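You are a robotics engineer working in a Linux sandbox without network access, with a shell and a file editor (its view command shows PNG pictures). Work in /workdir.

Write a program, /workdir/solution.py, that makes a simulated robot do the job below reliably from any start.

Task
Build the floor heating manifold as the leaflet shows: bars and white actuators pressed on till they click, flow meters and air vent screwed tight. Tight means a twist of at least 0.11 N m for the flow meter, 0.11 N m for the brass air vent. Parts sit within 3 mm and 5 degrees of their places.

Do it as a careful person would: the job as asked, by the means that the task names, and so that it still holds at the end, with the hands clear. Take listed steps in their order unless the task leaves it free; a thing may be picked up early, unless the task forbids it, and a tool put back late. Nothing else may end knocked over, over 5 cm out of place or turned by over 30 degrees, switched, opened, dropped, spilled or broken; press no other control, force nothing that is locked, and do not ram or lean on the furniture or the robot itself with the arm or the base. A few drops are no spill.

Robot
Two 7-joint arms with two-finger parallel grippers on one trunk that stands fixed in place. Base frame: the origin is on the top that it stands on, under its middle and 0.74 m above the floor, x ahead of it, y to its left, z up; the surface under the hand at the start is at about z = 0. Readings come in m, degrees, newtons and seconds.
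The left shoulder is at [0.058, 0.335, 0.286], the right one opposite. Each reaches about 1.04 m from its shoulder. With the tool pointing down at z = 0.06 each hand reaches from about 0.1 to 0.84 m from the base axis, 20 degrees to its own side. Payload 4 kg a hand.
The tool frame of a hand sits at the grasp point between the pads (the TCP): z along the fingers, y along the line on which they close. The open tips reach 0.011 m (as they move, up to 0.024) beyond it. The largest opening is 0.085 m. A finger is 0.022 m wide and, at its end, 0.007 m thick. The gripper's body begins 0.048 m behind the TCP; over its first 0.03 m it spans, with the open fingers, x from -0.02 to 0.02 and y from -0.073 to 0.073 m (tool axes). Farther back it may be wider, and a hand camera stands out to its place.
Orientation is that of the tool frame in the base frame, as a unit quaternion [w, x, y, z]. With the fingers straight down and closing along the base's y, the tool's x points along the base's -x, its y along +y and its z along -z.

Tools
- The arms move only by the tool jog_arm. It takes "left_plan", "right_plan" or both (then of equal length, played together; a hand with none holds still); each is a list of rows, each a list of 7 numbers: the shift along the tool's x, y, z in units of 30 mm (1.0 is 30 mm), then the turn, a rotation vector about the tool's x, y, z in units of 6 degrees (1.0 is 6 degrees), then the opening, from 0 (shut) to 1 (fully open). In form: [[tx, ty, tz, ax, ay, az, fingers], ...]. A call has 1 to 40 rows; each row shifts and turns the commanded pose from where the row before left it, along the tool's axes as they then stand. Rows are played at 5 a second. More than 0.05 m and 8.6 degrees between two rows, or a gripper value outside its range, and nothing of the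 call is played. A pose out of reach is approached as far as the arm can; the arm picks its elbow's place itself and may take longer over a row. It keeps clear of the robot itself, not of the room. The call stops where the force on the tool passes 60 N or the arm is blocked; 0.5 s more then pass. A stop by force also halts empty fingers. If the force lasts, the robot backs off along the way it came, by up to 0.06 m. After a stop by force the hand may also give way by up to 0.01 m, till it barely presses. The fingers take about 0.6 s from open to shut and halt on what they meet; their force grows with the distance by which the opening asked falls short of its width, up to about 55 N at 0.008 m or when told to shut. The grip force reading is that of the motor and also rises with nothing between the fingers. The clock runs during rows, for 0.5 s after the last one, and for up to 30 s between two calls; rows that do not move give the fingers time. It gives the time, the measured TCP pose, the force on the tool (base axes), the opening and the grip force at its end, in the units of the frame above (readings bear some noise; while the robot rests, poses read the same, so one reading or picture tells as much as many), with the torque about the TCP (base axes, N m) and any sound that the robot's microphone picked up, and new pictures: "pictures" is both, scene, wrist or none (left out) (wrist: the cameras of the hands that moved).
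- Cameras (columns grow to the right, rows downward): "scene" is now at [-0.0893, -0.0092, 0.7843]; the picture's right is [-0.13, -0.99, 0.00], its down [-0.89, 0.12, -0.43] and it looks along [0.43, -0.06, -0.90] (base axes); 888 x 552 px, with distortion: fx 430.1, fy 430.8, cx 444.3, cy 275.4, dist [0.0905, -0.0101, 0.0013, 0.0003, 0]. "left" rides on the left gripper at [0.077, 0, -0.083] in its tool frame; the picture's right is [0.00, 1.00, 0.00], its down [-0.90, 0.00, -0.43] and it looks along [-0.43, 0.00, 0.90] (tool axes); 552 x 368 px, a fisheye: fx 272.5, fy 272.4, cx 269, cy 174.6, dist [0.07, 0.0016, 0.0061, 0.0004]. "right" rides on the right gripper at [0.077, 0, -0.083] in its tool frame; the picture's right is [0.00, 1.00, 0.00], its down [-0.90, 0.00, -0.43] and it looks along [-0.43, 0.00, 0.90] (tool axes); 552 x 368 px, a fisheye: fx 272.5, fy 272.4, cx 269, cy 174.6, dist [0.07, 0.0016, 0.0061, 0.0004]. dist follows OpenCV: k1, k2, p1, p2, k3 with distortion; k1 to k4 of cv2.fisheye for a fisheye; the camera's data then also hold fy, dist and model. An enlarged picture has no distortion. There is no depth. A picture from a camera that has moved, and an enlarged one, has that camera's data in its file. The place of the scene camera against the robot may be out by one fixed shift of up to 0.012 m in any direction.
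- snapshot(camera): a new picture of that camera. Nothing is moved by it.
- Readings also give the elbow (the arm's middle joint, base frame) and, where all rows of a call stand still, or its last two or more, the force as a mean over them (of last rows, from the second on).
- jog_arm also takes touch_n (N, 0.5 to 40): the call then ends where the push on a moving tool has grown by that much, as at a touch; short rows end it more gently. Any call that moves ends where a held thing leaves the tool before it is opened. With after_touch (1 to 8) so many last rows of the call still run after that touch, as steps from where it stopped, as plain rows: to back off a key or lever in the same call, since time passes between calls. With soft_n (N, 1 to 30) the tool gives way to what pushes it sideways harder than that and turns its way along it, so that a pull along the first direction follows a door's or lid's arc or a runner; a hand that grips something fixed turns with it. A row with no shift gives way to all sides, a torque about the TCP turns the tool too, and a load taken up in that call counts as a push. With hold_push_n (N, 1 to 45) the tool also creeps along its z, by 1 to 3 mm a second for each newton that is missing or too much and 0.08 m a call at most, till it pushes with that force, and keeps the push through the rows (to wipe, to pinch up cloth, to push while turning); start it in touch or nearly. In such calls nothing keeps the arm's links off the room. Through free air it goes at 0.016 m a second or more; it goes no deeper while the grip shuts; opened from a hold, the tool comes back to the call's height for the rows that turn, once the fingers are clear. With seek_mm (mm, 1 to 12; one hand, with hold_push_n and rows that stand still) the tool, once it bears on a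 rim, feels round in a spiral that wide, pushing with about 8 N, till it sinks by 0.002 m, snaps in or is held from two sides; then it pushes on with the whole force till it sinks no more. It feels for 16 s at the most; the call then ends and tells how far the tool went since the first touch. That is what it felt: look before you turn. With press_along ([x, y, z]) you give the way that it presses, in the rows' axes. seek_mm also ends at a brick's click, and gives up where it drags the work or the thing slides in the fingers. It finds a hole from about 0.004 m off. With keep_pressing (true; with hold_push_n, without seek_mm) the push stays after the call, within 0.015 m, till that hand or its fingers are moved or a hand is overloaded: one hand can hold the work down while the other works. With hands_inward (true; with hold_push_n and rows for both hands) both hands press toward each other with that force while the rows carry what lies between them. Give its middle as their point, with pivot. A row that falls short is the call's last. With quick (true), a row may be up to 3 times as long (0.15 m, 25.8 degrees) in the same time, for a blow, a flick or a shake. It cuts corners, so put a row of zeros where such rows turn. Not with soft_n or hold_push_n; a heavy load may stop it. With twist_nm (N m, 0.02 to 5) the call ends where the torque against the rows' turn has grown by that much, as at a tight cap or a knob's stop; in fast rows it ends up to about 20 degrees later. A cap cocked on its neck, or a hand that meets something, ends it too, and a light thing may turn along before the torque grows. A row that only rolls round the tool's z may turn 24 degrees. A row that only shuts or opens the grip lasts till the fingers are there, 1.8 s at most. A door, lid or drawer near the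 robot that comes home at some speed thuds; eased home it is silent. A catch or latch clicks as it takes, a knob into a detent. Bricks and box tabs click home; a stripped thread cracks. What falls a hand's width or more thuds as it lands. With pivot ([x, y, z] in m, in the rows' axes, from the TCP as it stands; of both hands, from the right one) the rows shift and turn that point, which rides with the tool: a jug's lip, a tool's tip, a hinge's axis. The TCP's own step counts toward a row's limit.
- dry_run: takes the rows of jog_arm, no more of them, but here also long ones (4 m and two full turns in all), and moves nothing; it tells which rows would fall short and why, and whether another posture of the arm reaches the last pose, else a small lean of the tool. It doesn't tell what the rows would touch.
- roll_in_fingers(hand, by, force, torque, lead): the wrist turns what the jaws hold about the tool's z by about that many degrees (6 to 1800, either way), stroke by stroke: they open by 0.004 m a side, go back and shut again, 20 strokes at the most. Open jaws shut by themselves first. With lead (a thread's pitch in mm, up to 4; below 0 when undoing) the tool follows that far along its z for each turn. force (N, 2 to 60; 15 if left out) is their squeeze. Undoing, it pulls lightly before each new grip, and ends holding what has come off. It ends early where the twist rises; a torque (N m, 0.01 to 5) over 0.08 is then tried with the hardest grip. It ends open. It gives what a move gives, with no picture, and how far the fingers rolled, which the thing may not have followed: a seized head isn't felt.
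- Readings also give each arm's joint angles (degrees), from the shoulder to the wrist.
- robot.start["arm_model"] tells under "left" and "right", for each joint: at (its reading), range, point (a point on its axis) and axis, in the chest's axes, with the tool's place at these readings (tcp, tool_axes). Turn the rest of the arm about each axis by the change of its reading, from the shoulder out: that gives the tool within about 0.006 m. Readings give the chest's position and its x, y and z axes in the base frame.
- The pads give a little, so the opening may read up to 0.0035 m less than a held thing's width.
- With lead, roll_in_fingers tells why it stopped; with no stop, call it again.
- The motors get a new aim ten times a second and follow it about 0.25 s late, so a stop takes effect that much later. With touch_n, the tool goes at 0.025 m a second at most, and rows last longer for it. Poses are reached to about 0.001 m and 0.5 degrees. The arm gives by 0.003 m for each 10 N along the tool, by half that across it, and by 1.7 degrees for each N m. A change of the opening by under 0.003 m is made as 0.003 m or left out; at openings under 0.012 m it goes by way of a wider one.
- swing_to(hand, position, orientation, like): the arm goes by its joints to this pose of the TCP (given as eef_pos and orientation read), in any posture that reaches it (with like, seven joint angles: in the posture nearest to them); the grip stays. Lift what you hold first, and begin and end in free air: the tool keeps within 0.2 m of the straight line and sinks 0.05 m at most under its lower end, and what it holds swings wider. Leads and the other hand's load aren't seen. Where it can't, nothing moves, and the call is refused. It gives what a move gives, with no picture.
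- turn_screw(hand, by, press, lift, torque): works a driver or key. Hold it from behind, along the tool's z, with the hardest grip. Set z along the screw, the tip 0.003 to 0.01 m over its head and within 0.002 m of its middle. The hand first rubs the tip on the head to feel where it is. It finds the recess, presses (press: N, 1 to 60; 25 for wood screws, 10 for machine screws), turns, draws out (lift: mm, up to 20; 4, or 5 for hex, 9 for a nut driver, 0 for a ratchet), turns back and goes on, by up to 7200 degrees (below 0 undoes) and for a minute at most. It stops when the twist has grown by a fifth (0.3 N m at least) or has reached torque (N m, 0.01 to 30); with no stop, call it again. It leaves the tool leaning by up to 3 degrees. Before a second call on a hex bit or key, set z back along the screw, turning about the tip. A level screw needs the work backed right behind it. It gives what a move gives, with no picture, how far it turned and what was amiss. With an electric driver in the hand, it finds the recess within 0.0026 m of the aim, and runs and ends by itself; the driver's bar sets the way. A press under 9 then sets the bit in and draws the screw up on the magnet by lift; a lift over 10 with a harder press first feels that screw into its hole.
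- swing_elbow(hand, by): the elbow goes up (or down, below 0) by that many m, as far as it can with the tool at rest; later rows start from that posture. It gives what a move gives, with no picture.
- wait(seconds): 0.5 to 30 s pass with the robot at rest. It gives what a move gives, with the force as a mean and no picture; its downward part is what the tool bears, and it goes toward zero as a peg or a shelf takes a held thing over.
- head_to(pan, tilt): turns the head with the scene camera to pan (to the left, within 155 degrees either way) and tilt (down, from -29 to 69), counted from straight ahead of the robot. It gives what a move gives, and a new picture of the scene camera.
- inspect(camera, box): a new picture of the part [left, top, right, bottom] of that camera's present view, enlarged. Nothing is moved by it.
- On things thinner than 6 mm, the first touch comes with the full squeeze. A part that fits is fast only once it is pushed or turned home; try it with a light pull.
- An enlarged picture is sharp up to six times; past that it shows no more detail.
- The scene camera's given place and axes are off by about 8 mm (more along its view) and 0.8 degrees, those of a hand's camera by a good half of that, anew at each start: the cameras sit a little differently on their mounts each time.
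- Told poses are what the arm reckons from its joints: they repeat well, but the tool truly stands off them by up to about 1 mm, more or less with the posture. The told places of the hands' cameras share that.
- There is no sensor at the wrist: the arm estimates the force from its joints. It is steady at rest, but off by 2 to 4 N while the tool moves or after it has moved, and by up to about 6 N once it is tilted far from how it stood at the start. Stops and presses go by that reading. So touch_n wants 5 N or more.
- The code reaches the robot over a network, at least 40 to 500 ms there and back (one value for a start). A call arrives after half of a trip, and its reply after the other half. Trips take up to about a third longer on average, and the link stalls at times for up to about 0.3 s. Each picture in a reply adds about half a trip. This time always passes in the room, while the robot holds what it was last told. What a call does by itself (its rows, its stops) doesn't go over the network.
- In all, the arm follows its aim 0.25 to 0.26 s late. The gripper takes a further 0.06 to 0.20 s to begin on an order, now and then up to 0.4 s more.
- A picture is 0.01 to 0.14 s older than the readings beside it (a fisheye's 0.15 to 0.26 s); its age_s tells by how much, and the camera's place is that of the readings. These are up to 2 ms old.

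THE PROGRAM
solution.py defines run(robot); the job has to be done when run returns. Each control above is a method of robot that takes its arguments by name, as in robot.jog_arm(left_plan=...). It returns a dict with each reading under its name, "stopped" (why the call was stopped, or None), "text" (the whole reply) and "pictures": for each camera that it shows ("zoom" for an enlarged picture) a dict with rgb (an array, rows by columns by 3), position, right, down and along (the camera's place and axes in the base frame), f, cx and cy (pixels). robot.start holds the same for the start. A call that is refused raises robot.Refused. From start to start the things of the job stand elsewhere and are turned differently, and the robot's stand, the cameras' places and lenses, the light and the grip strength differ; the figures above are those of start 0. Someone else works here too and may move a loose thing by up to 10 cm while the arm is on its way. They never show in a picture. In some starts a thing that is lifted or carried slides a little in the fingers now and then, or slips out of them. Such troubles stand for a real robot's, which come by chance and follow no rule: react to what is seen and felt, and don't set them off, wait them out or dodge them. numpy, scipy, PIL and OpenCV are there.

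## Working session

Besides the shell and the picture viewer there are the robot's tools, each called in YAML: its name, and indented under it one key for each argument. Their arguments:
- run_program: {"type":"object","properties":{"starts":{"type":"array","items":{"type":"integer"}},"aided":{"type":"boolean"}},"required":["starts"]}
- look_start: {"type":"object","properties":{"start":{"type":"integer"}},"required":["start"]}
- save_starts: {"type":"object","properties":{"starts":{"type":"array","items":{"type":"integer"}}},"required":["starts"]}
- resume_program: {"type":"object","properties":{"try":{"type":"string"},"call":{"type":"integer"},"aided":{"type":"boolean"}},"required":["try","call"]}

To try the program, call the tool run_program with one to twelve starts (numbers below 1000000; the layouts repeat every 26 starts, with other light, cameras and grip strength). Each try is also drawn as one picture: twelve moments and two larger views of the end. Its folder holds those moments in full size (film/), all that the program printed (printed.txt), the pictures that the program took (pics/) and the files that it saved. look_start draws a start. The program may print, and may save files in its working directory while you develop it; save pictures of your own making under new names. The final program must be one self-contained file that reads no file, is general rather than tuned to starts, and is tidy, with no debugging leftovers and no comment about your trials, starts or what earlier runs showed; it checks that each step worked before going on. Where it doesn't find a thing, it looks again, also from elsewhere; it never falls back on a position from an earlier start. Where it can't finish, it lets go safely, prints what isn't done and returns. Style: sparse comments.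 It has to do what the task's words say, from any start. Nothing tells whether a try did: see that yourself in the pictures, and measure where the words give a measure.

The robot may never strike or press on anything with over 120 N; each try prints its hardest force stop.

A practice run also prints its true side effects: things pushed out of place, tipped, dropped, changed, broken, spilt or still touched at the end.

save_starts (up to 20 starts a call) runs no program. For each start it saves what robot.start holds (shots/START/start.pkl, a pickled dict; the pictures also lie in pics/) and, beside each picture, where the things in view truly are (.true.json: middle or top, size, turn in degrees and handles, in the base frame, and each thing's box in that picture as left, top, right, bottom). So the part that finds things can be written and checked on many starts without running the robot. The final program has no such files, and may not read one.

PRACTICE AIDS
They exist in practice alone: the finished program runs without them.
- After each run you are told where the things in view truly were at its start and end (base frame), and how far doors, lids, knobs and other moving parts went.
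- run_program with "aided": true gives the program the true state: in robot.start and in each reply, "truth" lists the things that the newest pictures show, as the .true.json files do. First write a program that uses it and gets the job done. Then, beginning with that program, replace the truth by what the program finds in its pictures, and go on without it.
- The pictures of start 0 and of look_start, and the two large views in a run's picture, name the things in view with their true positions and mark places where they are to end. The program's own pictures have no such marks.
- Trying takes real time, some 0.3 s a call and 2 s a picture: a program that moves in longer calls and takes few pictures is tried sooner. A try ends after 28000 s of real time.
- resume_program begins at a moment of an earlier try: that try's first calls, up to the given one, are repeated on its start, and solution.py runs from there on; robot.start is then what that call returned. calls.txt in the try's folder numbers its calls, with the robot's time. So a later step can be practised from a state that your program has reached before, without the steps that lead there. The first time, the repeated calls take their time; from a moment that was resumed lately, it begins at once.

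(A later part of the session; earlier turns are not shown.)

run_program:
  starts: [10,12,17,18,19,20,21,22,23,24]
  aided: true

```text
start 10: the program ran to its end; ended at 2137 s after 690 calls; force stops 0; side effects: none; picture: runs/019_start10/film.png
truly, at the start (base frame, m): red manifold bar middle [0.369, 0.151, 0.018], turned 101.0 degrees; blue manifold bar middle [0.423, -0.566, 0.018], turned -52.0 degrees; flow meter middle [0.193, 0.071, 0.012], turned 37.0 degrees; flow meter middle [0.555, 0.139, 0.012], turned 74.0 degrees; valve actuator middle [0.22, -0.352, 0.02], turned -57.0 degrees; flow meter middle [0.144, 0.159, 0.012], turned -114.0 degrees; valve actuator middle [0.182, -0.627, 0.02], turned -83.0 degrees; brass air vent middle [0.28, 0.167, 0.015], turned -71.0 degrees; water pump pliers middle [0.66, -0.611, 0.008], turned -76.0 degrees
truly, at the end (base frame, m): red manifold bar middle [0.344, -0.061, 0.05], turned -98.0 degrees; blue manifold bar middle [0.423, -0.566, 0.018], turned -52.0 degrees; flow meter middle [0.193, 0.071, 0.012], turned 37.0 degrees; valve actuator middle [0.082, -0.521, 0.02], turned -143.0 degrees; flow meter middle [0.555, 0.139, 0.012], turned 74.0 degrees; valve actuator middle [0.22, -0.352, 0.02], turned -57.0 degrees; flow meter middle [0.144, 0.159, 0.012], turned -114.0 degrees; valve actuator middle [0.182, -0.627, 0.02], turned -83.0 degrees; brass air vent middle [0.28, 0.167, 0.015], turned -71.0 degrees
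[76] red bar: the red bar slipped out of the fingers
[124] red bar: no red bar is to be found
[204] red bar: no red bar is to be found
[274] red bar: no red bar is to be found
[354] red bar: no red bar is to be found
[434] red bar: no red bar is to be found
[520] red bar: no red bar is to be found
[595] red bar: no red bar is to be found
[690] red bar: no red bar is to be found
[690] Not fitted: red bar, blue bar, flow meter, flow meter, flow meter, air vent, actuator, actuator, actuator
[690] calls 690 cpu 854 wall 2582

start 12: the program ran to its end; ended at 1556 s after 519 calls; force stops 0; side effects: none; picture: runs/019_start12/film.png
truly, at the start (base frame, m): red manifold bar middle [0.38, 0.114, 0.018], turned 178.0 degrees; blue manifold bar middle [0.29, -0.476, 0.018], turned -91.0 degrees; flow meter middle [0.129, 0.028, 0.012], turned -120.0 degrees; valve actuator middle [0.173, -0.279, 0.02], turned 161.0 degrees; flow meter middle [0.187, 0.116, 0.012], turned 160.0 degrees; valve actuator middle [0.281, -0.672, 0.02], turned 68.0 degrees; flow meter middle [0.119, 0.198, 0.012], turned 104.0 degrees; valve actuator middle [0.195, -0.498, 0.02], turned 151.0 degrees; brass air vent middle [0.23, 0.002, 0.015], turned -34.0 degrees; manifold leaflet middle [0.565, -0.223, 0.133], turned -79.0 degrees
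truly, at the end (base frame, m): red manifold bar middle [0.342, -0.171, 0.052], turned -90.0 degrees; blue manifold bar middle [0.248, -0.171, 0.052], turned -90.0 degrees; flow meter middle [0.342, -0.225, 0.095], turned -29.0 degrees; valve actuator middle [0.248, -0.175, 0.092], turned 48.0 degrees; flow meter middle [0.342, -0.125, 0.095], turned -26.0 degrees; valve actuator middle [0.248, -0.225, 0.092], turned 120.0 degrees; flow meter middle [0.342, -0.175, 0.095], turned -28.0 degrees; valve actuator middle [0.248, -0.125, 0.092], turned 150.0 degrees; brass air vent middle [0.342, -0.277, 0.094], turned 171.0 degrees
[519] The manifold is built.
[519] calls 519 cpu 231 wall 1843

start 17: the program ran to its end; ended at 1426 s after 474 calls; force stops 0; side effects: none; picture: runs/019_start17/film.png
truly, at the start (base frame, m): red manifold bar middle [0.313, 0.317, 0.018], turned 95.0 degrees; blue manifold bar middle [0.336, -0.491, 0.018], turned -88.0 degrees; flow meter middle [0.078, 0.102, 0.012], turned -84.0 degrees; valve actuator middle [0.434, -0.272, 0.02], turned 83.0 degrees; flow meter middle [0.126, -0.002, 0.012], turned 165.0 degrees; valve actuator middle [0.206, -0.252, 0.02], turned -19.0 degrees; flow meter middle [0.434, 0.224, 0.012], turned 80.0 degrees; valve actuator middle [0.071, -0.467, 0.02], turned -89.0 degrees; brass air vent middle [0.433, -0.008, 0.015], turned 166.0 degrees; manifold leaflet middle [0.583, 0.034, 0.133], turned -89.0 degrees
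truly, at the end (base frame, m): red manifold bar middle [0.342, -0.071, 0.052], turned -90.0 degrees; blue manifold bar middle [0.248, -0.071, 0.052], turned -90.0 degrees; flow meter middle [0.342, -0.125, 0.095], turned -57.0 degrees; valve actuator middle [0.248, -0.025, 0.092], turned -90.0 degrees; flow meter middle [0.342, -0.075, 0.095], turned -55.0 degrees; valve actuator middle [0.248, -0.075, 0.092], turned -91.0 degrees; flow meter middle [0.342, -0.025, 0.095], turned -29.0 degrees; valve actuator middle [0.248, -0.125, 0.092], turned -120.0 degrees; brass air vent middle [0.342, -0.177, 0.094], turned -27.0 degrees
[474] The manifold is built.
[474] calls 474 cpu 202 wall 1631

start 18: the program ran to its end; ended at 3042 s after 1346 calls; force stops 0; side effects: none; picture: runs/019_start18/film.png
truly, at the start (base frame, m): red manifold bar middle [0.453, 0.065, 0.018], turned 16.0 degrees; blue manifold bar middle [0.313, -0.416, 0.018], turned -172.0 degrees; flow meter middle [0.346, 0.214, 0.012], turned 133.0 degrees; valve actuator middle [0.363, -0.561, 0.02], turned 58.0 degrees; flow meter middle [0.179, -0.061, 0.012], turned -74.0 degrees; valve actuator middle [0.294, -0.645, 0.02], turned 46.0 degrees; flow meter middle [0.452, 0.169, 0.012], turned -84.0 degrees; valve actuator middle [0.18, -0.539, 0.02], turned 129.0 degrees; brass air vent middle [0.417, -0.136, 0.015], turned 28.0 degrees; manifold leaflet middle [0.587, -0.277, 0.133], turned -97.0 degrees
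truly, at the end (base frame, m): red manifold bar middle [0.342, -0.221, 0.052], turned -90.0 degrees; blue manifold bar middle [0.248, -0.221, 0.052], turned -90.0 degrees; flow meter middle [0.342, -0.175, 0.095], turned -90.0 degrees; valve actuator middle [0.248, -0.225, 0.092], turned -101.0 degrees; flow meter middle [0.342, -0.275, 0.095], turned 28.0 degrees; valve actuator middle [0.248, -0.275, 0.092], turned 35.0 degrees; flow meter middle [0.342, -0.225, 0.095], turned -27.0 degrees; valve actuator middle [0.248, -0.175, 0.092], turned 91.0 degrees; brass air vent middle [0.342, -0.327, 0.094], turned 61.0 degrees
[54] red bar: the red bar slipped out of the fingers
[69] red bar: the red bar slipped out of the fingers
[109] red bar: the red bar slipped out of the fingers
[194] flow meter: no way was found for the left hand
[212] flow meter: the flow meter slipped out of the fingers
[501] actuator: the actuator has slid in the fingers
[541] actuator: the actuator slipped out of the fingers
[581] actuator: no way was found for the left hand
[616] actuator: the actuator slipped out of the fingers
[748] actuator: no actuator is to be found
[826] actuator: no actuator is to be found
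[939] actuator: no actuator is to be found
[1038] actuator: no actuator is to be found
[1153] actuator: no actuator is to be found
[1282] actuator: the fingers shut to 0 mm on the actuator
[1346] The manifold is built.
[1346] calls 1346 cpu 462 wall 3129

start 19: the program ran to its end; ended at 1341 s after 477 calls; force stops 0; side effects: none; picture: runs/019_start19/film.png
truly, at the start (base frame, m): red manifold bar middle [0.466, 0.211, 0.018], turned 153.0 degrees; blue manifold bar middle [0.387, -0.579, 0.018], turned 67.0 degrees; flow meter middle [0.427, -0.025, 0.012], turned -24.0 degrees; valve actuator middle [0.35, -0.381, 0.02], turned -16.0 degrees; flow meter middle [0.215, 0.125, 0.012], turned -90.0 degrees; valve actuator middle [0.112, -0.649, 0.02], turned -23.0 degrees; flow meter middle [0.479, 0.062, 0.012], turned -164.0 degrees; valve actuator middle [0.23, -0.38, 0.02], turned -120.0 degrees; brass air vent middle [0.311, 0.044, 0.015], turned 46.0 degrees; manifold leaflet middle [0.576, -0.202, 0.133], turned -93.0 degrees
truly, at the end (base frame, m): red manifold bar middle [0.342, -0.171, 0.052], turned -90.0 degrees; blue manifold bar middle [0.248, -0.171, 0.052], turned -90.0 degrees; flow meter middle [0.342, -0.175, 0.095], turned 14.0 degrees; valve actuator middle [0.248, -0.125, 0.092], turned 150.0 degrees; flow meter middle [0.342, -0.225, 0.095], turned -60.0 degrees; valve actuator middle [0.248, -0.225, 0.092], turned -121.0 degrees; flow meter middle [0.342, -0.125, 0.095], turned -129.0 degrees; valve actuator middle [0.248, -0.175, 0.092], turned 90.0 degrees; brass air vent middle [0.342, -0.277, 0.094], turned 174.0 degrees
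[285] air vent: the air vent is not where it was
[477] The manifold is built.
[477] calls 477 cpu 198 wall 1637

start 20: the program ran to its end; ended at 1448 s after 457 calls; force stops 0; side effects: none; picture: runs/019_start20/film.png
truly, at the start (base frame, m): red manifold bar middle [0.224, 0.526, 0.018], turned -82.0 degrees; blue manifold bar middle [0.362, -0.415, 0.018], turned 156.0 degrees; flow meter middle [0.08, 0.198, 0.012], turned 48.0 degrees; valve actuator middle [0.233, -0.267, 0.02], turned -3.0 degrees; flow meter middle [0.285, 0.338, 0.012], turned 162.0 degrees; valve actuator middle [0.474, -0.263, 0.02], turned 73.0 degrees; flow meter middle [0.333, 0.273, 0.012], turned 172.0 degrees; valve actuator middle [0.092, 0.09, 0.02], turned 60.0 degrees; brass air vent middle [0.364, 0.019, 0.015], turned 41.0 degrees; manifold leaflet middle [0.513, 0.035, 0.133], turned -91.0 degrees
truly, at the end (base frame, m): red manifold bar middle [0.292, 0.079, 0.052], turned -90.0 degrees; blue manifold bar middle [0.198, 0.079, 0.052], turned -90.0 degrees; flow meter middle [0.292, 0.025, 0.095], turned -93.0 degrees; valve actuator middle [0.198, 0.125, 0.092], turned -150.0 degrees; flow meter middle [0.292, 0.125, 0.095], turned -83.0 degrees; valve actuator middle [0.198, 0.025, 0.092], turned -120.0 degrees; flow meter middle [0.292, 0.075, 0.095], turned -89.0 degrees; valve actuator middle [0.198, 0.075, 0.092], turned 90.0 degrees; brass air vent middle [0.292, -0.027, 0.094], turned 60.0 degrees
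[457] The manifold is built.
[457] calls 457 cpu 215 wall 1731

start 21: the program ran to its end; ended at 1704 s after 551 calls; force stops 0; side effects: none; picture: runs/019_start21/film.png
truly, at the start (base frame, m): red manifold bar middle [0.477, 0.099, 0.018], turned 177.0 degrees; blue manifold bar middle [0.467, -0.587, 0.018], turned 93.0 degrees; flow meter middle [0.169, -0.072, 0.012], turned -29.0 degrees; valve actuator middle [0.303, -0.36, 0.02], turned -137.0 degrees; flow meter middle [0.116, 0.081, 0.012], turned 85.0 degrees; valve actuator middle [0.301, -0.671, 0.02], turned -167.0 degrees; flow meter middle [0.201, 0.079, 0.012], turned 117.0 degrees; valve actuator middle [0.215, -0.508, 0.02], turned 0.0 degrees; brass air vent middle [0.296, 0.123, 0.015], turned 81.0 degrees; manifold leaflet middle [0.562, -0.178, 0.133], turned -85.0 degrees
truly, at the end (base frame, m): red manifold bar middle [0.342, -0.171, 0.052], turned -90.0 degrees; blue manifold bar middle [0.248, -0.171, 0.052], turned -90.0 degrees; flow meter middle [0.342, -0.225, 0.095], turned 121.0 degrees; valve actuator middle [0.248, -0.225, 0.092], turned 48.0 degrees; flow meter middle [0.342, -0.175, 0.095], turned -57.0 degrees; valve actuator middle [0.248, -0.175, 0.092], turned 60.0 degrees; flow meter middle [0.342, -0.125, 0.095], turned -2.0 degrees; valve actuator middle [0.248, -0.125, 0.092], turned 162.0 degrees; brass air vent middle [0.342, -0.277, 0.094], turned -70.0 degrees
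[309] air vent: the air vent slipped out of the fingers
[347] air vent: the air vent slipped out of the fingers
[551] The manifold is built.
[551] calls 551 cpu 244 wall 1976

start 22: the program ran to its end; ended at 1445 s after 493 calls; force stops 0; side effects: none; picture: runs/019_start22/film.png
truly, at the start (base frame, m): red manifold bar middle [0.442, 0.101, 0.018], turned 154.0 degrees; blue manifold bar middle [0.295, -0.66, 0.018], turned 27.0 degrees; flow meter middle [0.43, -0.31, 0.012], turned -95.0 degrees; valve actuator middle [0.276, -0.451, 0.02], turned -101.0 degrees; flow meter middle [0.219, 0.098, 0.012], turned -127.0 degrees; valve actuator middle [0.407, -0.499, 0.02], turned 32.0 degrees; flow meter middle [0.223, -0.047, 0.012], turned -120.0 degrees; valve actuator middle [0.133, -0.494, 0.02], turned -129.0 degrees; brass air vent middle [0.353, -0.046, 0.015], turned 35.0 degrees; manifold leaflet middle [0.575, -0.224, 0.133], turned -86.0 degrees
truly, at the end (base frame, m): red manifold bar middle [0.342, -0.221, 0.052], turned -90.0 degrees; blue manifold bar middle [0.248, -0.221, 0.052], turned -90.0 degrees; flow meter middle [0.342, -0.275, 0.095], turned 33.0 degrees; valve actuator middle [0.248, -0.275, 0.092], turned 48.0 degrees; flow meter middle [0.342, -0.175, 0.095], turned -58.0 degrees; valve actuator middle [0.248, -0.225, 0.092], turned 120.0 degrees; flow meter middle [0.342, -0.225, 0.095], turned 3.0 degrees; valve actuator middle [0.248, -0.175, 0.092], turned 138.0 degrees; brass air vent middle [0.342, -0.327, 0.094], turned 102.0 degrees
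[493] The manifold is built.
[493] calls 493 cpu 240 wall 1782

start 23: the program ran to its end; ended at 1429 s after 493 calls; force stops 0; side effects: none; picture: runs/019_start23/film.png
truly, at the start (base frame, m): red manifold bar middle [0.418, 0.185, 0.018], turned 25.0 degrees; blue manifold bar middle [0.4, -0.586, 0.018], turned 165.0 degrees; flow meter middle [0.129, 0.172, 0.012], turned 36.0 degrees; valve actuator middle [0.319, -0.383, 0.02], turned -21.0 degrees; flow meter middle [0.338, 0.009, 0.012], turned 63.0 degrees; valve actuator middle [0.169, -0.371, 0.02], turned -115.0 degrees; flow meter middle [0.183, 0.068, 0.011], turned -158.0 degrees; valve actuator middle [0.063, -0.483, 0.02], turned 33.0 degrees; brass air vent middle [0.205, 0.123, 0.015], turned 133.0 degrees; manifold leaflet middle [0.528, -0.218, 0.133], turned -93.0 degrees
truly, at the end (base frame, m): red manifold bar middle [0.292, -0.171, 0.052], turned -90.0 degrees; blue manifold bar middle [0.198, -0.171, 0.052], turned -90.0 degrees; flow meter middle [0.292, -0.225, 0.095], turned 30.0 degrees; valve actuator middle [0.198, -0.125, 0.092], turned 168.0 degrees; flow meter middle [0.292, -0.175, 0.095], turned 32.0 degrees; valve actuator middle [0.198, -0.175, 0.092], turned 95.0 degrees; flow meter middle [0.292, -0.125, 0.095], turned 163.0 degrees; valve actuator middle [0.198, -0.225, 0.092], turned 114.0 degrees; brass air vent middle [0.292, -0.277, 0.094], turned -71.0 degrees
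[493] The manifold is built.
[493] calls 493 cpu 213 wall 1731

start 24: the program ran to its end; ended at 1652 s after 548 calls; force stops 0; side effects: none; picture: runs/019_start24/film.png
truly, at the start (base frame, m): red manifold bar middle [0.17, 0.441, 0.018], turned -4.0 degrees; blue manifold bar middle [0.369, -0.297, 0.018], turned 80.0 degrees; flow meter middle [0.234, 0.353, 0.012], turned 80.0 degrees; valve actuator middle [0.223, -0.107, 0.02], turned -115.0 degrees; flow meter middle [0.181, 0.327, 0.012], turned -85.0 degrees; valve actuator middle [0.404, -0.044, 0.02], turned 19.0 degrees; flow meter middle [0.25, 0.533, 0.012], turned -125.0 degrees; valve actuator middle [0.125, -0.222, 0.02], turned 15.0 degrees; brass air vent middle [0.365, 0.265, 0.015], turned 128.0 degrees; manifold leaflet middle [0.554, 0.063, 0.133], turned -90.0 degrees
truly, at the end (base frame, m): red manifold bar middle [0.292, 0.079, 0.052], turned -90.0 degrees; blue manifold bar middle [0.198, 0.079, 0.052], turned -90.0 degrees; flow meter middle [0.292, 0.075, 0.095], turned -78.0 degrees; valve actuator middle [0.198, 0.075, 0.092], turned -120.0 degrees; flow meter middle [0.292, 0.025, 0.095], turned -76.0 degrees; valve actuator middle [0.198, 0.125, 0.092], turned -88.0 degrees; flow meter middle [0.292, 0.125, 0.095], turned -76.0 degrees; valve actuator middle [0.198, 0.025, 0.092], turned -119.0 degrees; brass air vent middle [0.292, -0.027, 0.094], turned -73.0 degrees
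[328] air vent: the air vent slipped out of the fingers
[396] actuator: the actuator slipped out of the fingers
[414] actuator: the actuator slipped out of the fingers
[548] The manifold is built.
[548] calls 548 cpu 314 wall 2018
```

```bash
cd /workdir && grep -v "travel\|^        \|refit_board\|observe $\|stopped in row" runs/019_start10/log.txt | cut -c1-190 | head -50; cat tmp/rec.py tmp/vw.py
```

```text
  [10] 24s cpu 10.8 survey_room edge 0.4440000000000001 board [ 283.4 -177.9    0. ] leaflet [ 502.5 -149.8    0.9]
  [22] 67s cpu 3.6 calibrate left [ 0.7  1.8 -8. ] [-2.8  0.2 -6. ]/10 board [ 294.4 -176.1    0. ] 0.69
  [35] 102s cpu 3.7 calibrate right [-4.1  1.4 -8.9] [-4.   2.2 -6.2]/10 board [ 294.8 -174.8    0. ] 0.58
  [38] 110s cpu 34.8 set_up scene [ 2.8 -4.2 11.1] [ 0.3 -0.3 -0.3]
  [47] 149s cpu 0.4 approach red bar err [ 0.4 -1.3 -1. ] tilt 80.0/80 F [-0.3  0.4  1.2]
  [49] 153s cpu 2.1 grip right w 30.0 p [25.  -0.  13.2] axis [57.3 -0.   0. ]
  [52] 155s cpu 0.7 check_held right w 30.0 p [24.7  0.  13.4] axis [57.3 -0.   1. ] score 0.95 err [ 0.1 -0.4 -0.3] tilt 80.2/80
  [56] 174s cpu 0.6 check_held right w 30.0 p [25.  -0.2 12.3] axis [57.3 -0.2  0.2] score 0.85 err [ 0.4 -0.6 -0.1] tilt 45.0/45
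  [62] 182s cpu 2.2 check_held right w 30.0 p [24.8 -0.2 12.9] axis [57.3 -0.3 -0.2] score 0.85 err [ 0.2 -0.3  0.2] tilt 45.0/45
  [69] 199s cpu 14.8 hand_over left w 30.0 p [28.  0.  8.] axis [-57.3  -0.   -0. ] at [298.1 154.6 105.7]
      [76] swing_to stopped (left hand): the held thing left the tool; the commanded pose is now the measured one
  [76] set_on FAILED the red bar slipped out of the fingers
  [76] build FAILED the red bar slipped out of the fingers
red bar: the red bar slipped out of the fingers
  [81] 225s cpu 0.9 on_seat NONE
  [124] build FAILED no red bar is to be found
red bar: no red bar is to be found
  [128] 443s cpu 0.8 on_seat NONE
  [204] build FAILED no red bar is to be found
red bar: no red bar is to be found
  [206] 682s cpu 0.8 on_seat NONE
  [274] build FAILED no red bar is to be found
red bar: no red bar is to be found
  [278] 908s cpu 0.8 on_seat NONE
  [354] build FAILED no red bar is to be found
red bar: no red bar is to be found
  [357] 1146s cpu 0.8 on_seat NONE
  [434] build FAILED no red bar is to be found
red bar: no red bar is to be found
  [438] 1391s cpu 0.8 on_seat NONE
  [520] build FAILED no red bar is to be found
red bar: no red bar is to be found
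  [525] 1634s cpu 0.9 on_seat NONE
  [595] build FAILED no red bar is to be found
red bar: no red bar is to be found
  [599] 1887s cpu 0.8 on_seat NONE
  [690] build FAILED no red bar is to be found
red bar: no red bar is to be found
Not fitted: red bar, blue bar, flow meter, flow meter, flow meter, air vent, actuator, actuator, actuator
calls 690 cpu 854 wall 2582
import sys,pickle,glob,numpy as np
np.set_printoptions(suppress=True,precision=1,linewidth=200)
rec=pickle.load(open(glob.glob(f'/workdir/runs/{sys.argv[1]}*')[0]+'/rec.pkl','rb'));rec=rec[0] if isinstance(rec,tuple) else rec
for i in range(int(sys.argv[2]),int(sys.argv[3])+1):
    n,k,r=rec[i]
    h=k.get('hand') or k.get('camera') or ('left' if 'left_plan' in k else 'right')
    if isinstance(r,str) or h+'_eef_pos' not in r: print(i,n,h,r if isinstance(r,str) else '');continue
    rows=k.get(h+'_plan');d=np.sum(rows,0)[:6]*([30]*3+[6]*3) if rows else ''
    print(i,n,h,rows and len(rows),d,rows and round(rows[-1][6]*85,1),{a:b for a,b in k.items() if a in('touch_n','hold_push_n','by')},'->',r['time_s'],np.array(r[h+'_eef_pos'])*1000,'F',r[h+'_wrist_force'],r.get(h+'_mean force',''),'w',r[h+'_grip_width'],[l[:150] for l in r['text'].split('\n') if not l.startswith(('left_','right_','chest','head','time')) and 'joints allow' not in l])
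exec(open('/workdir/dev/replay.py').read())
KIND={k.name:k for k in PARTS}
def views(run):
    f=f'/workdir/tmp/views_{run}.pkl'
    return {o['n']:o for o in (pickle.load(open(f,'rb')) if os.path.exists(f) else pickle.load(open(f'/workdir/runs/{run}/rec.pkl','rb'))[1])}
def load(run):
    V=views(run)
    for o in V.values(): o['pic']['rgb']=cv2.imdecode(o['pic']['rgb'],1)
    return V
def mk(o):
    robot=[]
    for side,h in o['hands'].items():
        g=hand_body(h['T'],h['width']);robot.append((g[0][:2]+g[0][6:],g[1]) if side==o['side'] else g)
    v=View(o['pic'],robot=robot);v.T=o['T'].copy();return v
def truth(o,kind,m):
    c=[t for t in o['truth'] if _NAMES.get(t['name']) is kind]
    return min(c,key=lambda t:np.linalg.norm(t['centre']-m))
def true_pose(o,kind,near):
    t=truth(o,kind,apply(near,kind.middle))
    if kind.spins:
        yaw=t['yaw']+180*(kind is not METER);ax=turn(EZ,yaw)@turn(EY,t['tilt'])@EZ
        R=frame(ax,near[:3,1]);return pose(t['centre']-R@kind.middle,R)
    x=turn(EZ,t['yaw'])@EX
    return shifted(near,t['centre']-apply(near,[-.005,0,.001]))
def crop(o,v,bodies,c,r,size=550,step=.0008):
    uv=v.project(c);h=r/v.pixel(c);s=size/2/h
    M=np.array([[s,0,size/2-s*uv[0]],[0,s,size/2-s*uv[1]]]);im=cv2.warpAffine(np.ascontiguousarray(o['pic']['rgb'][...,::-1]),M,(size,size),flags=cv2.INTER_CUBIC)
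    im=(255*(im/255.)**.7).astype(np.uint8)
    for solids,T in bodies:
        for p in v.project(outline(solids,T,v.eye,step)[0])*s+M[:,2]: cv2.circle(im,tuple(np.round(p).astype(int)),1,(0,255,0),-1)
    cv2.putText(im,str(o['n']),(5,25),0,.8,(0,255,255),2);return im
```

```bash
cd /workdir && grep -v "travel\|^        \|refit_board\|observe $\|stopped in row" runs/019_start18/log.txt | cut -c1-170 | awk -F'[][]' '$2>=480 || $2<215' | head -120
```

```text
  [11] 24s cpu 9.7 survey_room edge 0.36400000000000005 board [ 279.6 -236.2    0. ] leaflet [ 473.3 -284.     0.9]
  [23] 67s cpu 4.0 calibrate left [-4.8 -7.3  1.5] [ 0.7 -4.3 -4.8]/10 board [ 293.8 -224.4    0. ] -0.01
  [36] 101s cpu 3.3 calibrate right [ 0.5 -1.1  0.2] [ 0.6  0.9 -0. ]/10 board [ 294.5 -225.     0. ] -0.12
  [39] 108s cpu 31.6 set_up scene [-6.2 -2.5 -7.2] [ 0.5 -0.6 -0.6]
  [47] 140s cpu 0.4 approach red bar err [-2.5  0.4 -1. ] tilt 80.0/80 F [-0.7 -0.1  1. ]
  [49] 145s cpu 1.7 grip left w 30.0 p [25.   0.  13.2] axis [57.3 -0.  -0. ]
  [52] 147s cpu 0.6 check_held left w 30.0 p [25.5 -0.3 13.3] axis [57.3  0.   0.2] score 0.95 err [-1.5  0.5 -0.1] tilt 79.9/80
      [54] swing_to stopped (left hand): the held thing left the tool; the commanded pose is now the measured one
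  [54] hand_over FAILED the red bar slipped out of the fingers
  [54] build FAILED the red bar slipped out of the fingers
red bar: the red bar slipped out of the fingers
  [65] 192s cpu 0.3 approach red bar err [-2.1 -0.3 -1. ] tilt 80.0/80 F [0.  1.5 2. ]
  [67] 196s cpu 1.4 grip left w 30.0 p [25.   0.  13.2] axis [57.3 -0.  -0. ]
  [69] build FAILED the red bar slipped out of the fingers
red bar: the red bar slipped out of the fingers
  [80] 230s cpu 0.3 approach red bar err [-1.8  0.4 -1. ] tilt 80.0/80 F [-0.5  0.7  1.1]
  [82] 234s cpu 1.7 grip left w 30.0 p [25.   0.  13.2] axis [57.3  0.  -0. ]
  [85] 236s cpu 0.6 check_held left w 30.0 p [25.3 -0.2 12.6] axis [57.3 -0.1  0.1] score 0.94 err [-1.4  0.7  0.5] tilt 79.9/80
  [88] 251s cpu 0.7 check_held left w 30.0 p [25.3 -0.4 12.8] axis [57.3 -0.3  0.3] score 0.87 err [-1.6  0.2  0.4] tilt 60.0/60
  [94] 260s cpu 2.5 check_held left w 30.0 p [25.4 -0.4 12.9] axis [57.3 -0.3  0.5] score 0.87 err [-1.6 -0.  -0.1] tilt 60.1/60
  [100] 274s cpu 13.1 hand_over right w 30.0 p [-28.  -0.   8.] axis [57.3 -0.  -0. ] at [393.3 -24.6 101.6]
  [108] 289s cpu 0.5 check_held right w 30.0 p [-25.9   0.1  12.1] axis [57.3 -0.2 -0.4] score 0.88 err [-0.3  0.4  1.1] tilt 0.6/3
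  [109] set_on FAILED the red bar slipped out of the fingers
  [109] build FAILED the red bar slipped out of the fingers
red bar: the red bar slipped out of the fingers
  [113] 296s cpu 0.8 on_seat score 0.67 lift 1.5 err [ 1.5  0.9 -5.5] tilt 0.0/7
  [119] 305s cpu 0.4 approach red bar err [-0.7  2.1 -5.5] tilt 0.0/7 F [ 0.1 -0.7  0.1]
  [121] 309s cpu 0.9 grip right w 30.0 p [ 4. -0.  8.] axis [57.3 -0.   0. ]
      [122] jog_arm heard: snap
  [123] 312s cpu 0.0 press z 41.3
  [125] 315s cpu 1.7 build ======== red bar DONE rolled 0
  [135] 331s cpu 0.3 approach blue bar err [ 1.4  0.2 -1. ] tilt 80.0/80 F [-0.1 -0.4  1.6]
  [137] 335s cpu 1.3 grip right w 30.0 p [25.   0.  13.2] axis [57.3 -0.  -0. ]
  [140] 338s cpu 0.5 check_held right w 30.0 p [26.2  0.2 12.5] axis [57.3 -0.1 -0.2] score 0.90 err [0.5 1.  0.6] tilt 79.8/80
  [145] 362s cpu 0.6 check_held right w 30.0 p [26.3  0.2 13. ] axis [57.3 -0.1  1.2] score 0.92 err [ 0.4  0.5 -0.1] tilt 30.2/30
  [153] 372s cpu 2.2 check_held right w 30.0 p [26.   0.3 13.7] axis [57.3 -0.3  0.5] score 0.91 err [ 1.2  1.3 -0.1] tilt 30.1/30
  [160] 390s cpu 21.1 hand_over left w 30.0 p [28. -0.  8.] axis [-57.3   0.    0. ] at [285.  -18.9 109.1]
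  [165] 399s cpu 0.5 check_held left w 30.0 p [26.3  0.2 14.8] axis [-56.9  -0.4  -6.5] score 0.91 err [-0.1  0.1 -2.4] tilt 6.7/5
  [167] 401s cpu 0.6 check_held left w 30.0 p [26.4  0.1 14.7] axis [-56.9  -0.3  -6.6] score 0.91 err [ 0.4  0.9 -2.4] tilt 0.2/2
  [169] 405s cpu 1.7 set_on left over seat [ 0.7 -1.5 -0.2] F [ 0.  -0.2 -1.7] q [  79.   59.   16.   57.  -13.   71. -155.]
      [170] jog_arm heard: snap
  [171] 408s cpu 0.0 press z 45.0
  [173] 411s cpu 30.1 build ======== blue bar DONE rolled 0
  [184] 436s cpu 0.3 approach flow meter err [ 0.3 -0.3  0.5] tilt 97.5/98 F [ 0.  -0.8  0.7]
  [186] 441s cpu 1.6 grip right w 24.5 p [12.   0.  14.6] axis [-57.3  -0.    0. ]
  [189] 443s cpu 0.3 check_held right w 24.5 p [12.1  0.2 16. ] axis [-57.3   0.   -0.3] score 0.93 err [-1.4 -1.  -1.9] tilt 97.2/97
  [193] 456s cpu 0.3 check_held right w 24.5 p [12.   0.3 15.4] axis [-57.1  -0.3   4.2] score 0.90 err [-0.1  1.6 -0.7] tilt 64.6/65
  [194] hand_over FAILED no way was found for the left hand
  [194] build FAILED no way was found for the left hand
flow meter: no way was found for the left hand
  [195] 458s cpu 0.3 check_held right w 24.5 p [11.9  0.3 15.5] axis [-57.1  -0.6   4.7] score 0.90 err [ 0.1  2.  -1.3] tilt 65.0/65
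  [197] 468s cpu 0.3 check_held right w 24.5 p [11.8  0.3 15.7] axis [-57.1  -0.8   5. ] score 0.90 err [ 0.3  2.4 -0.8] tilt 62.6/63
  [203] 476s cpu 1.3 check_held right w 24.5 p [13.1  0.5 13.7] axis [-57.1  -0.1   4.9] score 0.90 err [-0.6  0.4  1. ] tilt 62.6/63
  [211] 490s cpu 8.8 hand_over left w 15.5 p [ 0.  0. 53.] axis [ -0.   -0.  -57.3] at [340.3  31.7 116.6]
      [212] swing_to heard: thud, thud stopped (left hand): the held thing left the tool; the commanded pose is now the measured one
  [212] set_on FAILED the flow meter slipped out of the fingers
  [212] build FAILED the flow meter slipped out of the fingers
flow meter: the flow meter slipped out of the fingers
  [488] 1383s cpu 0.3 approach actuator err [-0.8 -0.2 -0. ] tilt 90.0/90 F [-0.3  0.3 -0.2]
  [490] 1387s cpu 2.0 grip right w 39.5 p [-12.   -0.   10.1] axis [57.3  0.   0. ]
  [493] 1389s cpu 0.5 check_held right w 38.0 p [-10.5   1.   18.4] axis [56.  0. 12.] score 0.29 err [-3.9 -0.2  8.3] tilt 102.0/142
  [496] 1403s cpu 0.5 check_held right w 38.0 p [-10.6   1.2  18.6] axis [56.1 -0.1 11.6] score 0.24 err [ 0.9 -2.6  7.8] tilt 65.8/106
  [501] 1409s cpu 1.9 check_held right w 38.0 p [-6.7 -0.2 14.7] axis [36.7 -0.4 44. ] score 0.66 err [ 0.4  0.2 -4.3] tilt 104.3/107
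  [501] hand_over FAILED the actuator has slid in the fingers
  [501] build FAILED the actuator has slid in the fingers
actuator: the actuator has slid in the fingers
  [503] 1412s cpu 0.5 check_held right w 38.0 p [-5.6 -0.4 13.4] axis [37.1 -0.5 43.6] score 0.69 err [ 0.1  0.3 -1.3] tilt 103.7/107
  [515] 1439s cpu 2.1 put_down [280.5   5.1 126.1]
  [534] 1480s cpu 0.3 approach actuator err [-0.1 -0.6 -0. ] tilt 90.0/90 F [ 0.6 -0.1  1.1]
  [536] 1484s cpu 2.4 grip right w 39.5 p [12.   0.  10.1] axis [-57.3   0.    0. ]
  [539] 1487s cpu 0.4 check_held right w 39.5 p [12.4  0.2 10. ] axis [-57.3   0.    0.1] score 0.42 err [-0.5 -0.6  0. ] tilt 90.2/90
      [541] swing_to stopped (right hand): the held thing left the tool; the commanded pose is now the measured one
  [541] hand_over FAILED the actuator slipped out of the fingers
  [541] build FAILED the actuator slipped out of the fingers
actuator: the actuator slipped out of the fingers
  [568] 1550s cpu 0.3 approach actuator err [ 0.2 -0.5  0. ] tilt 90.0/90 F [ 0.7 -0.1  1. ]
  [570] 1555s cpu 1.9 grip right w 39.5 p [12.   0.  10.1] axis [-57.3  -0.    0. ]
  [573] 1557s cpu 0.5 check_held right w 39.5 p [11.3  0.2 10.8] axis [-57.3  -0.2   0.2] score 0.56 err [ 0.1 -0.3 -0.1] tilt 90.1/90
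      [576] refused swing_to it found no way there; nothing moved
  [580] 1577s cpu 0.4 check_held right w 39.5 p [11.3  0.3  9.1] axis [-57.2  -0.1   2.4] score 0.47 err [-0.1 -0.8 -0.8] tilt 62.5/62
  [581] hand_over FAILED no way was found for the left hand
  [581] build FAILED no way was found for the left hand
actuator: no way was found for the left hand
  [589] 1595s cpu 2.1 put_down [266.   53.4 141.5]
  [608] 1632s cpu 0.3 approach actuator err [ 0.  -0.1 -0. ] tilt 90.0/90 F [ 0.6 -0.4  0.8]
  [610] 1636s cpu 2.5 grip right w 39.3 p [12.  -0.  10.1] axis [-57.3   0.    0. ]
  [613] 1638s cpu 0.5 check_held right w 39.3 p [11.8  0.2 10.2] axis [-57.3  -0.2   0.3] score 0.50 err [0.3 0.2 0.8] tilt 90.2/90
      [616] swing_to stopped (right hand): the held thing left the tool; the commanded pose is now the measured one
  [616] hand_over FAILED the actuator slipped out of the fingers
  [616] build FAILED the actuator slipped out of the fingers
actuator: the actuator slipped out of the fingers
  [635] 1682s cpu 0.3 approach actuator err [-1.  -0.7  0. ] tilt 90.0/90 F [-1.2  0.6  1.4]
  [637] 1687s cpu 2.1 grip left w 39.3 p [-12.    0.   10.1] axis [57.3 -0.   0. ]
  [640] 1689s cpu 0.5 check_held left w 39.3 p [-10.9  -0.3  10.2] axis [57.3  0.2 -0.4] score 0.84 err [-0.9 -1.2  0.5] tilt 89.9/90
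  [644] 1701s cpu 0.4 check_held left w 39.3 p [-10.9  -0.3  10.1] axis [57.3  0.3 -0.5] score 0.83 err [-0.6 -0.4  1. ] tilt 59.6/60
  [655] 1720s cpu 1.8 check_held left w 39.3 p [-11.   -0.3  10.3] axis [57.3  0.2 -0.3] score 0.82 err [-0.3 -0.5  0.5] tilt 59.8/60
  [666] 1740s cpu 8.2 hand_over right w 39.3 p [-0.  -0.  51.1] axis [  0.    0.  -57.3] at [341.1  97.9 121. ]
  [673] 1758s cpu 0.5 check_held right w 39.3 p [-0.3  0.3 53. ] axis [  0.6  -0.2 -57.3] score 0.65 err [-0.2 -0.3  0.4] tilt 0.6/0
  [675] 1760s cpu 0.5 check_held right w 39.3 p [-0.3  0.4 53. ] axis [  0.6  -0.2 -57.3] score 0.65 err [-0.1  0.3  0.3] tilt 0.1/0
  [677] 1764s cpu 6.7 set_on right over seat [0.5 0.1 1.8] F [-0.7 -0.1  2.3] q [ 30.   8.   3. 142.  -3.  30.  65.]
      [678] jog_arm heard: snap
  [679] 1767s cpu 0.0 press z 66.2
  [681] 1770s cpu 20.4 build ======== actuator DONE rolled 0
  [748] build FAILED no actuator is to be found
actuator: no actuator is to be found
  [826] build FAILED no actuator is to be found
actuator: no actuator is to be found
  [939] build FAILED no actuator is to be found
actuator: no actuator is to be found
  [1038] build FAILED no actuator is to be found
actuator: no actuator is to be found
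  [1153] build FAILED no actuator is to be found
actuator: no actuator is to be found
  [1280] 2925s cpu 0.3 approach actuator err [ 4.3  1.5 -7. ] tilt 90.0/146 F [-0.2 -1.7  1.7]
  [1282] grip FAILED the fingers shut to 0 mm on the actuator
  [1282] build FAILED the fingers shut to 0 mm on the actuator
actuator: the fingers shut to 0 mm on the actuator
  [1305] 2964s cpu 0.3 approach actuator err [ 0.5 -0.3  0. ] tilt 90.0/90 F [-1.1 -1.4  1.9]
  [1307] 2969s cpu 2.0 grip right w 39.3 p [-12.    0.   10.1] axis [57.3 -0.   0. ]
  [1310] 2971s cpu 0.4 check_held right w 39.3 p [-13.1   0.3  10.9] axis [57.3 -0.  -0.2] score 0.65 err [ 0.4 -0.3 -0.4] tilt 89.9/90
```

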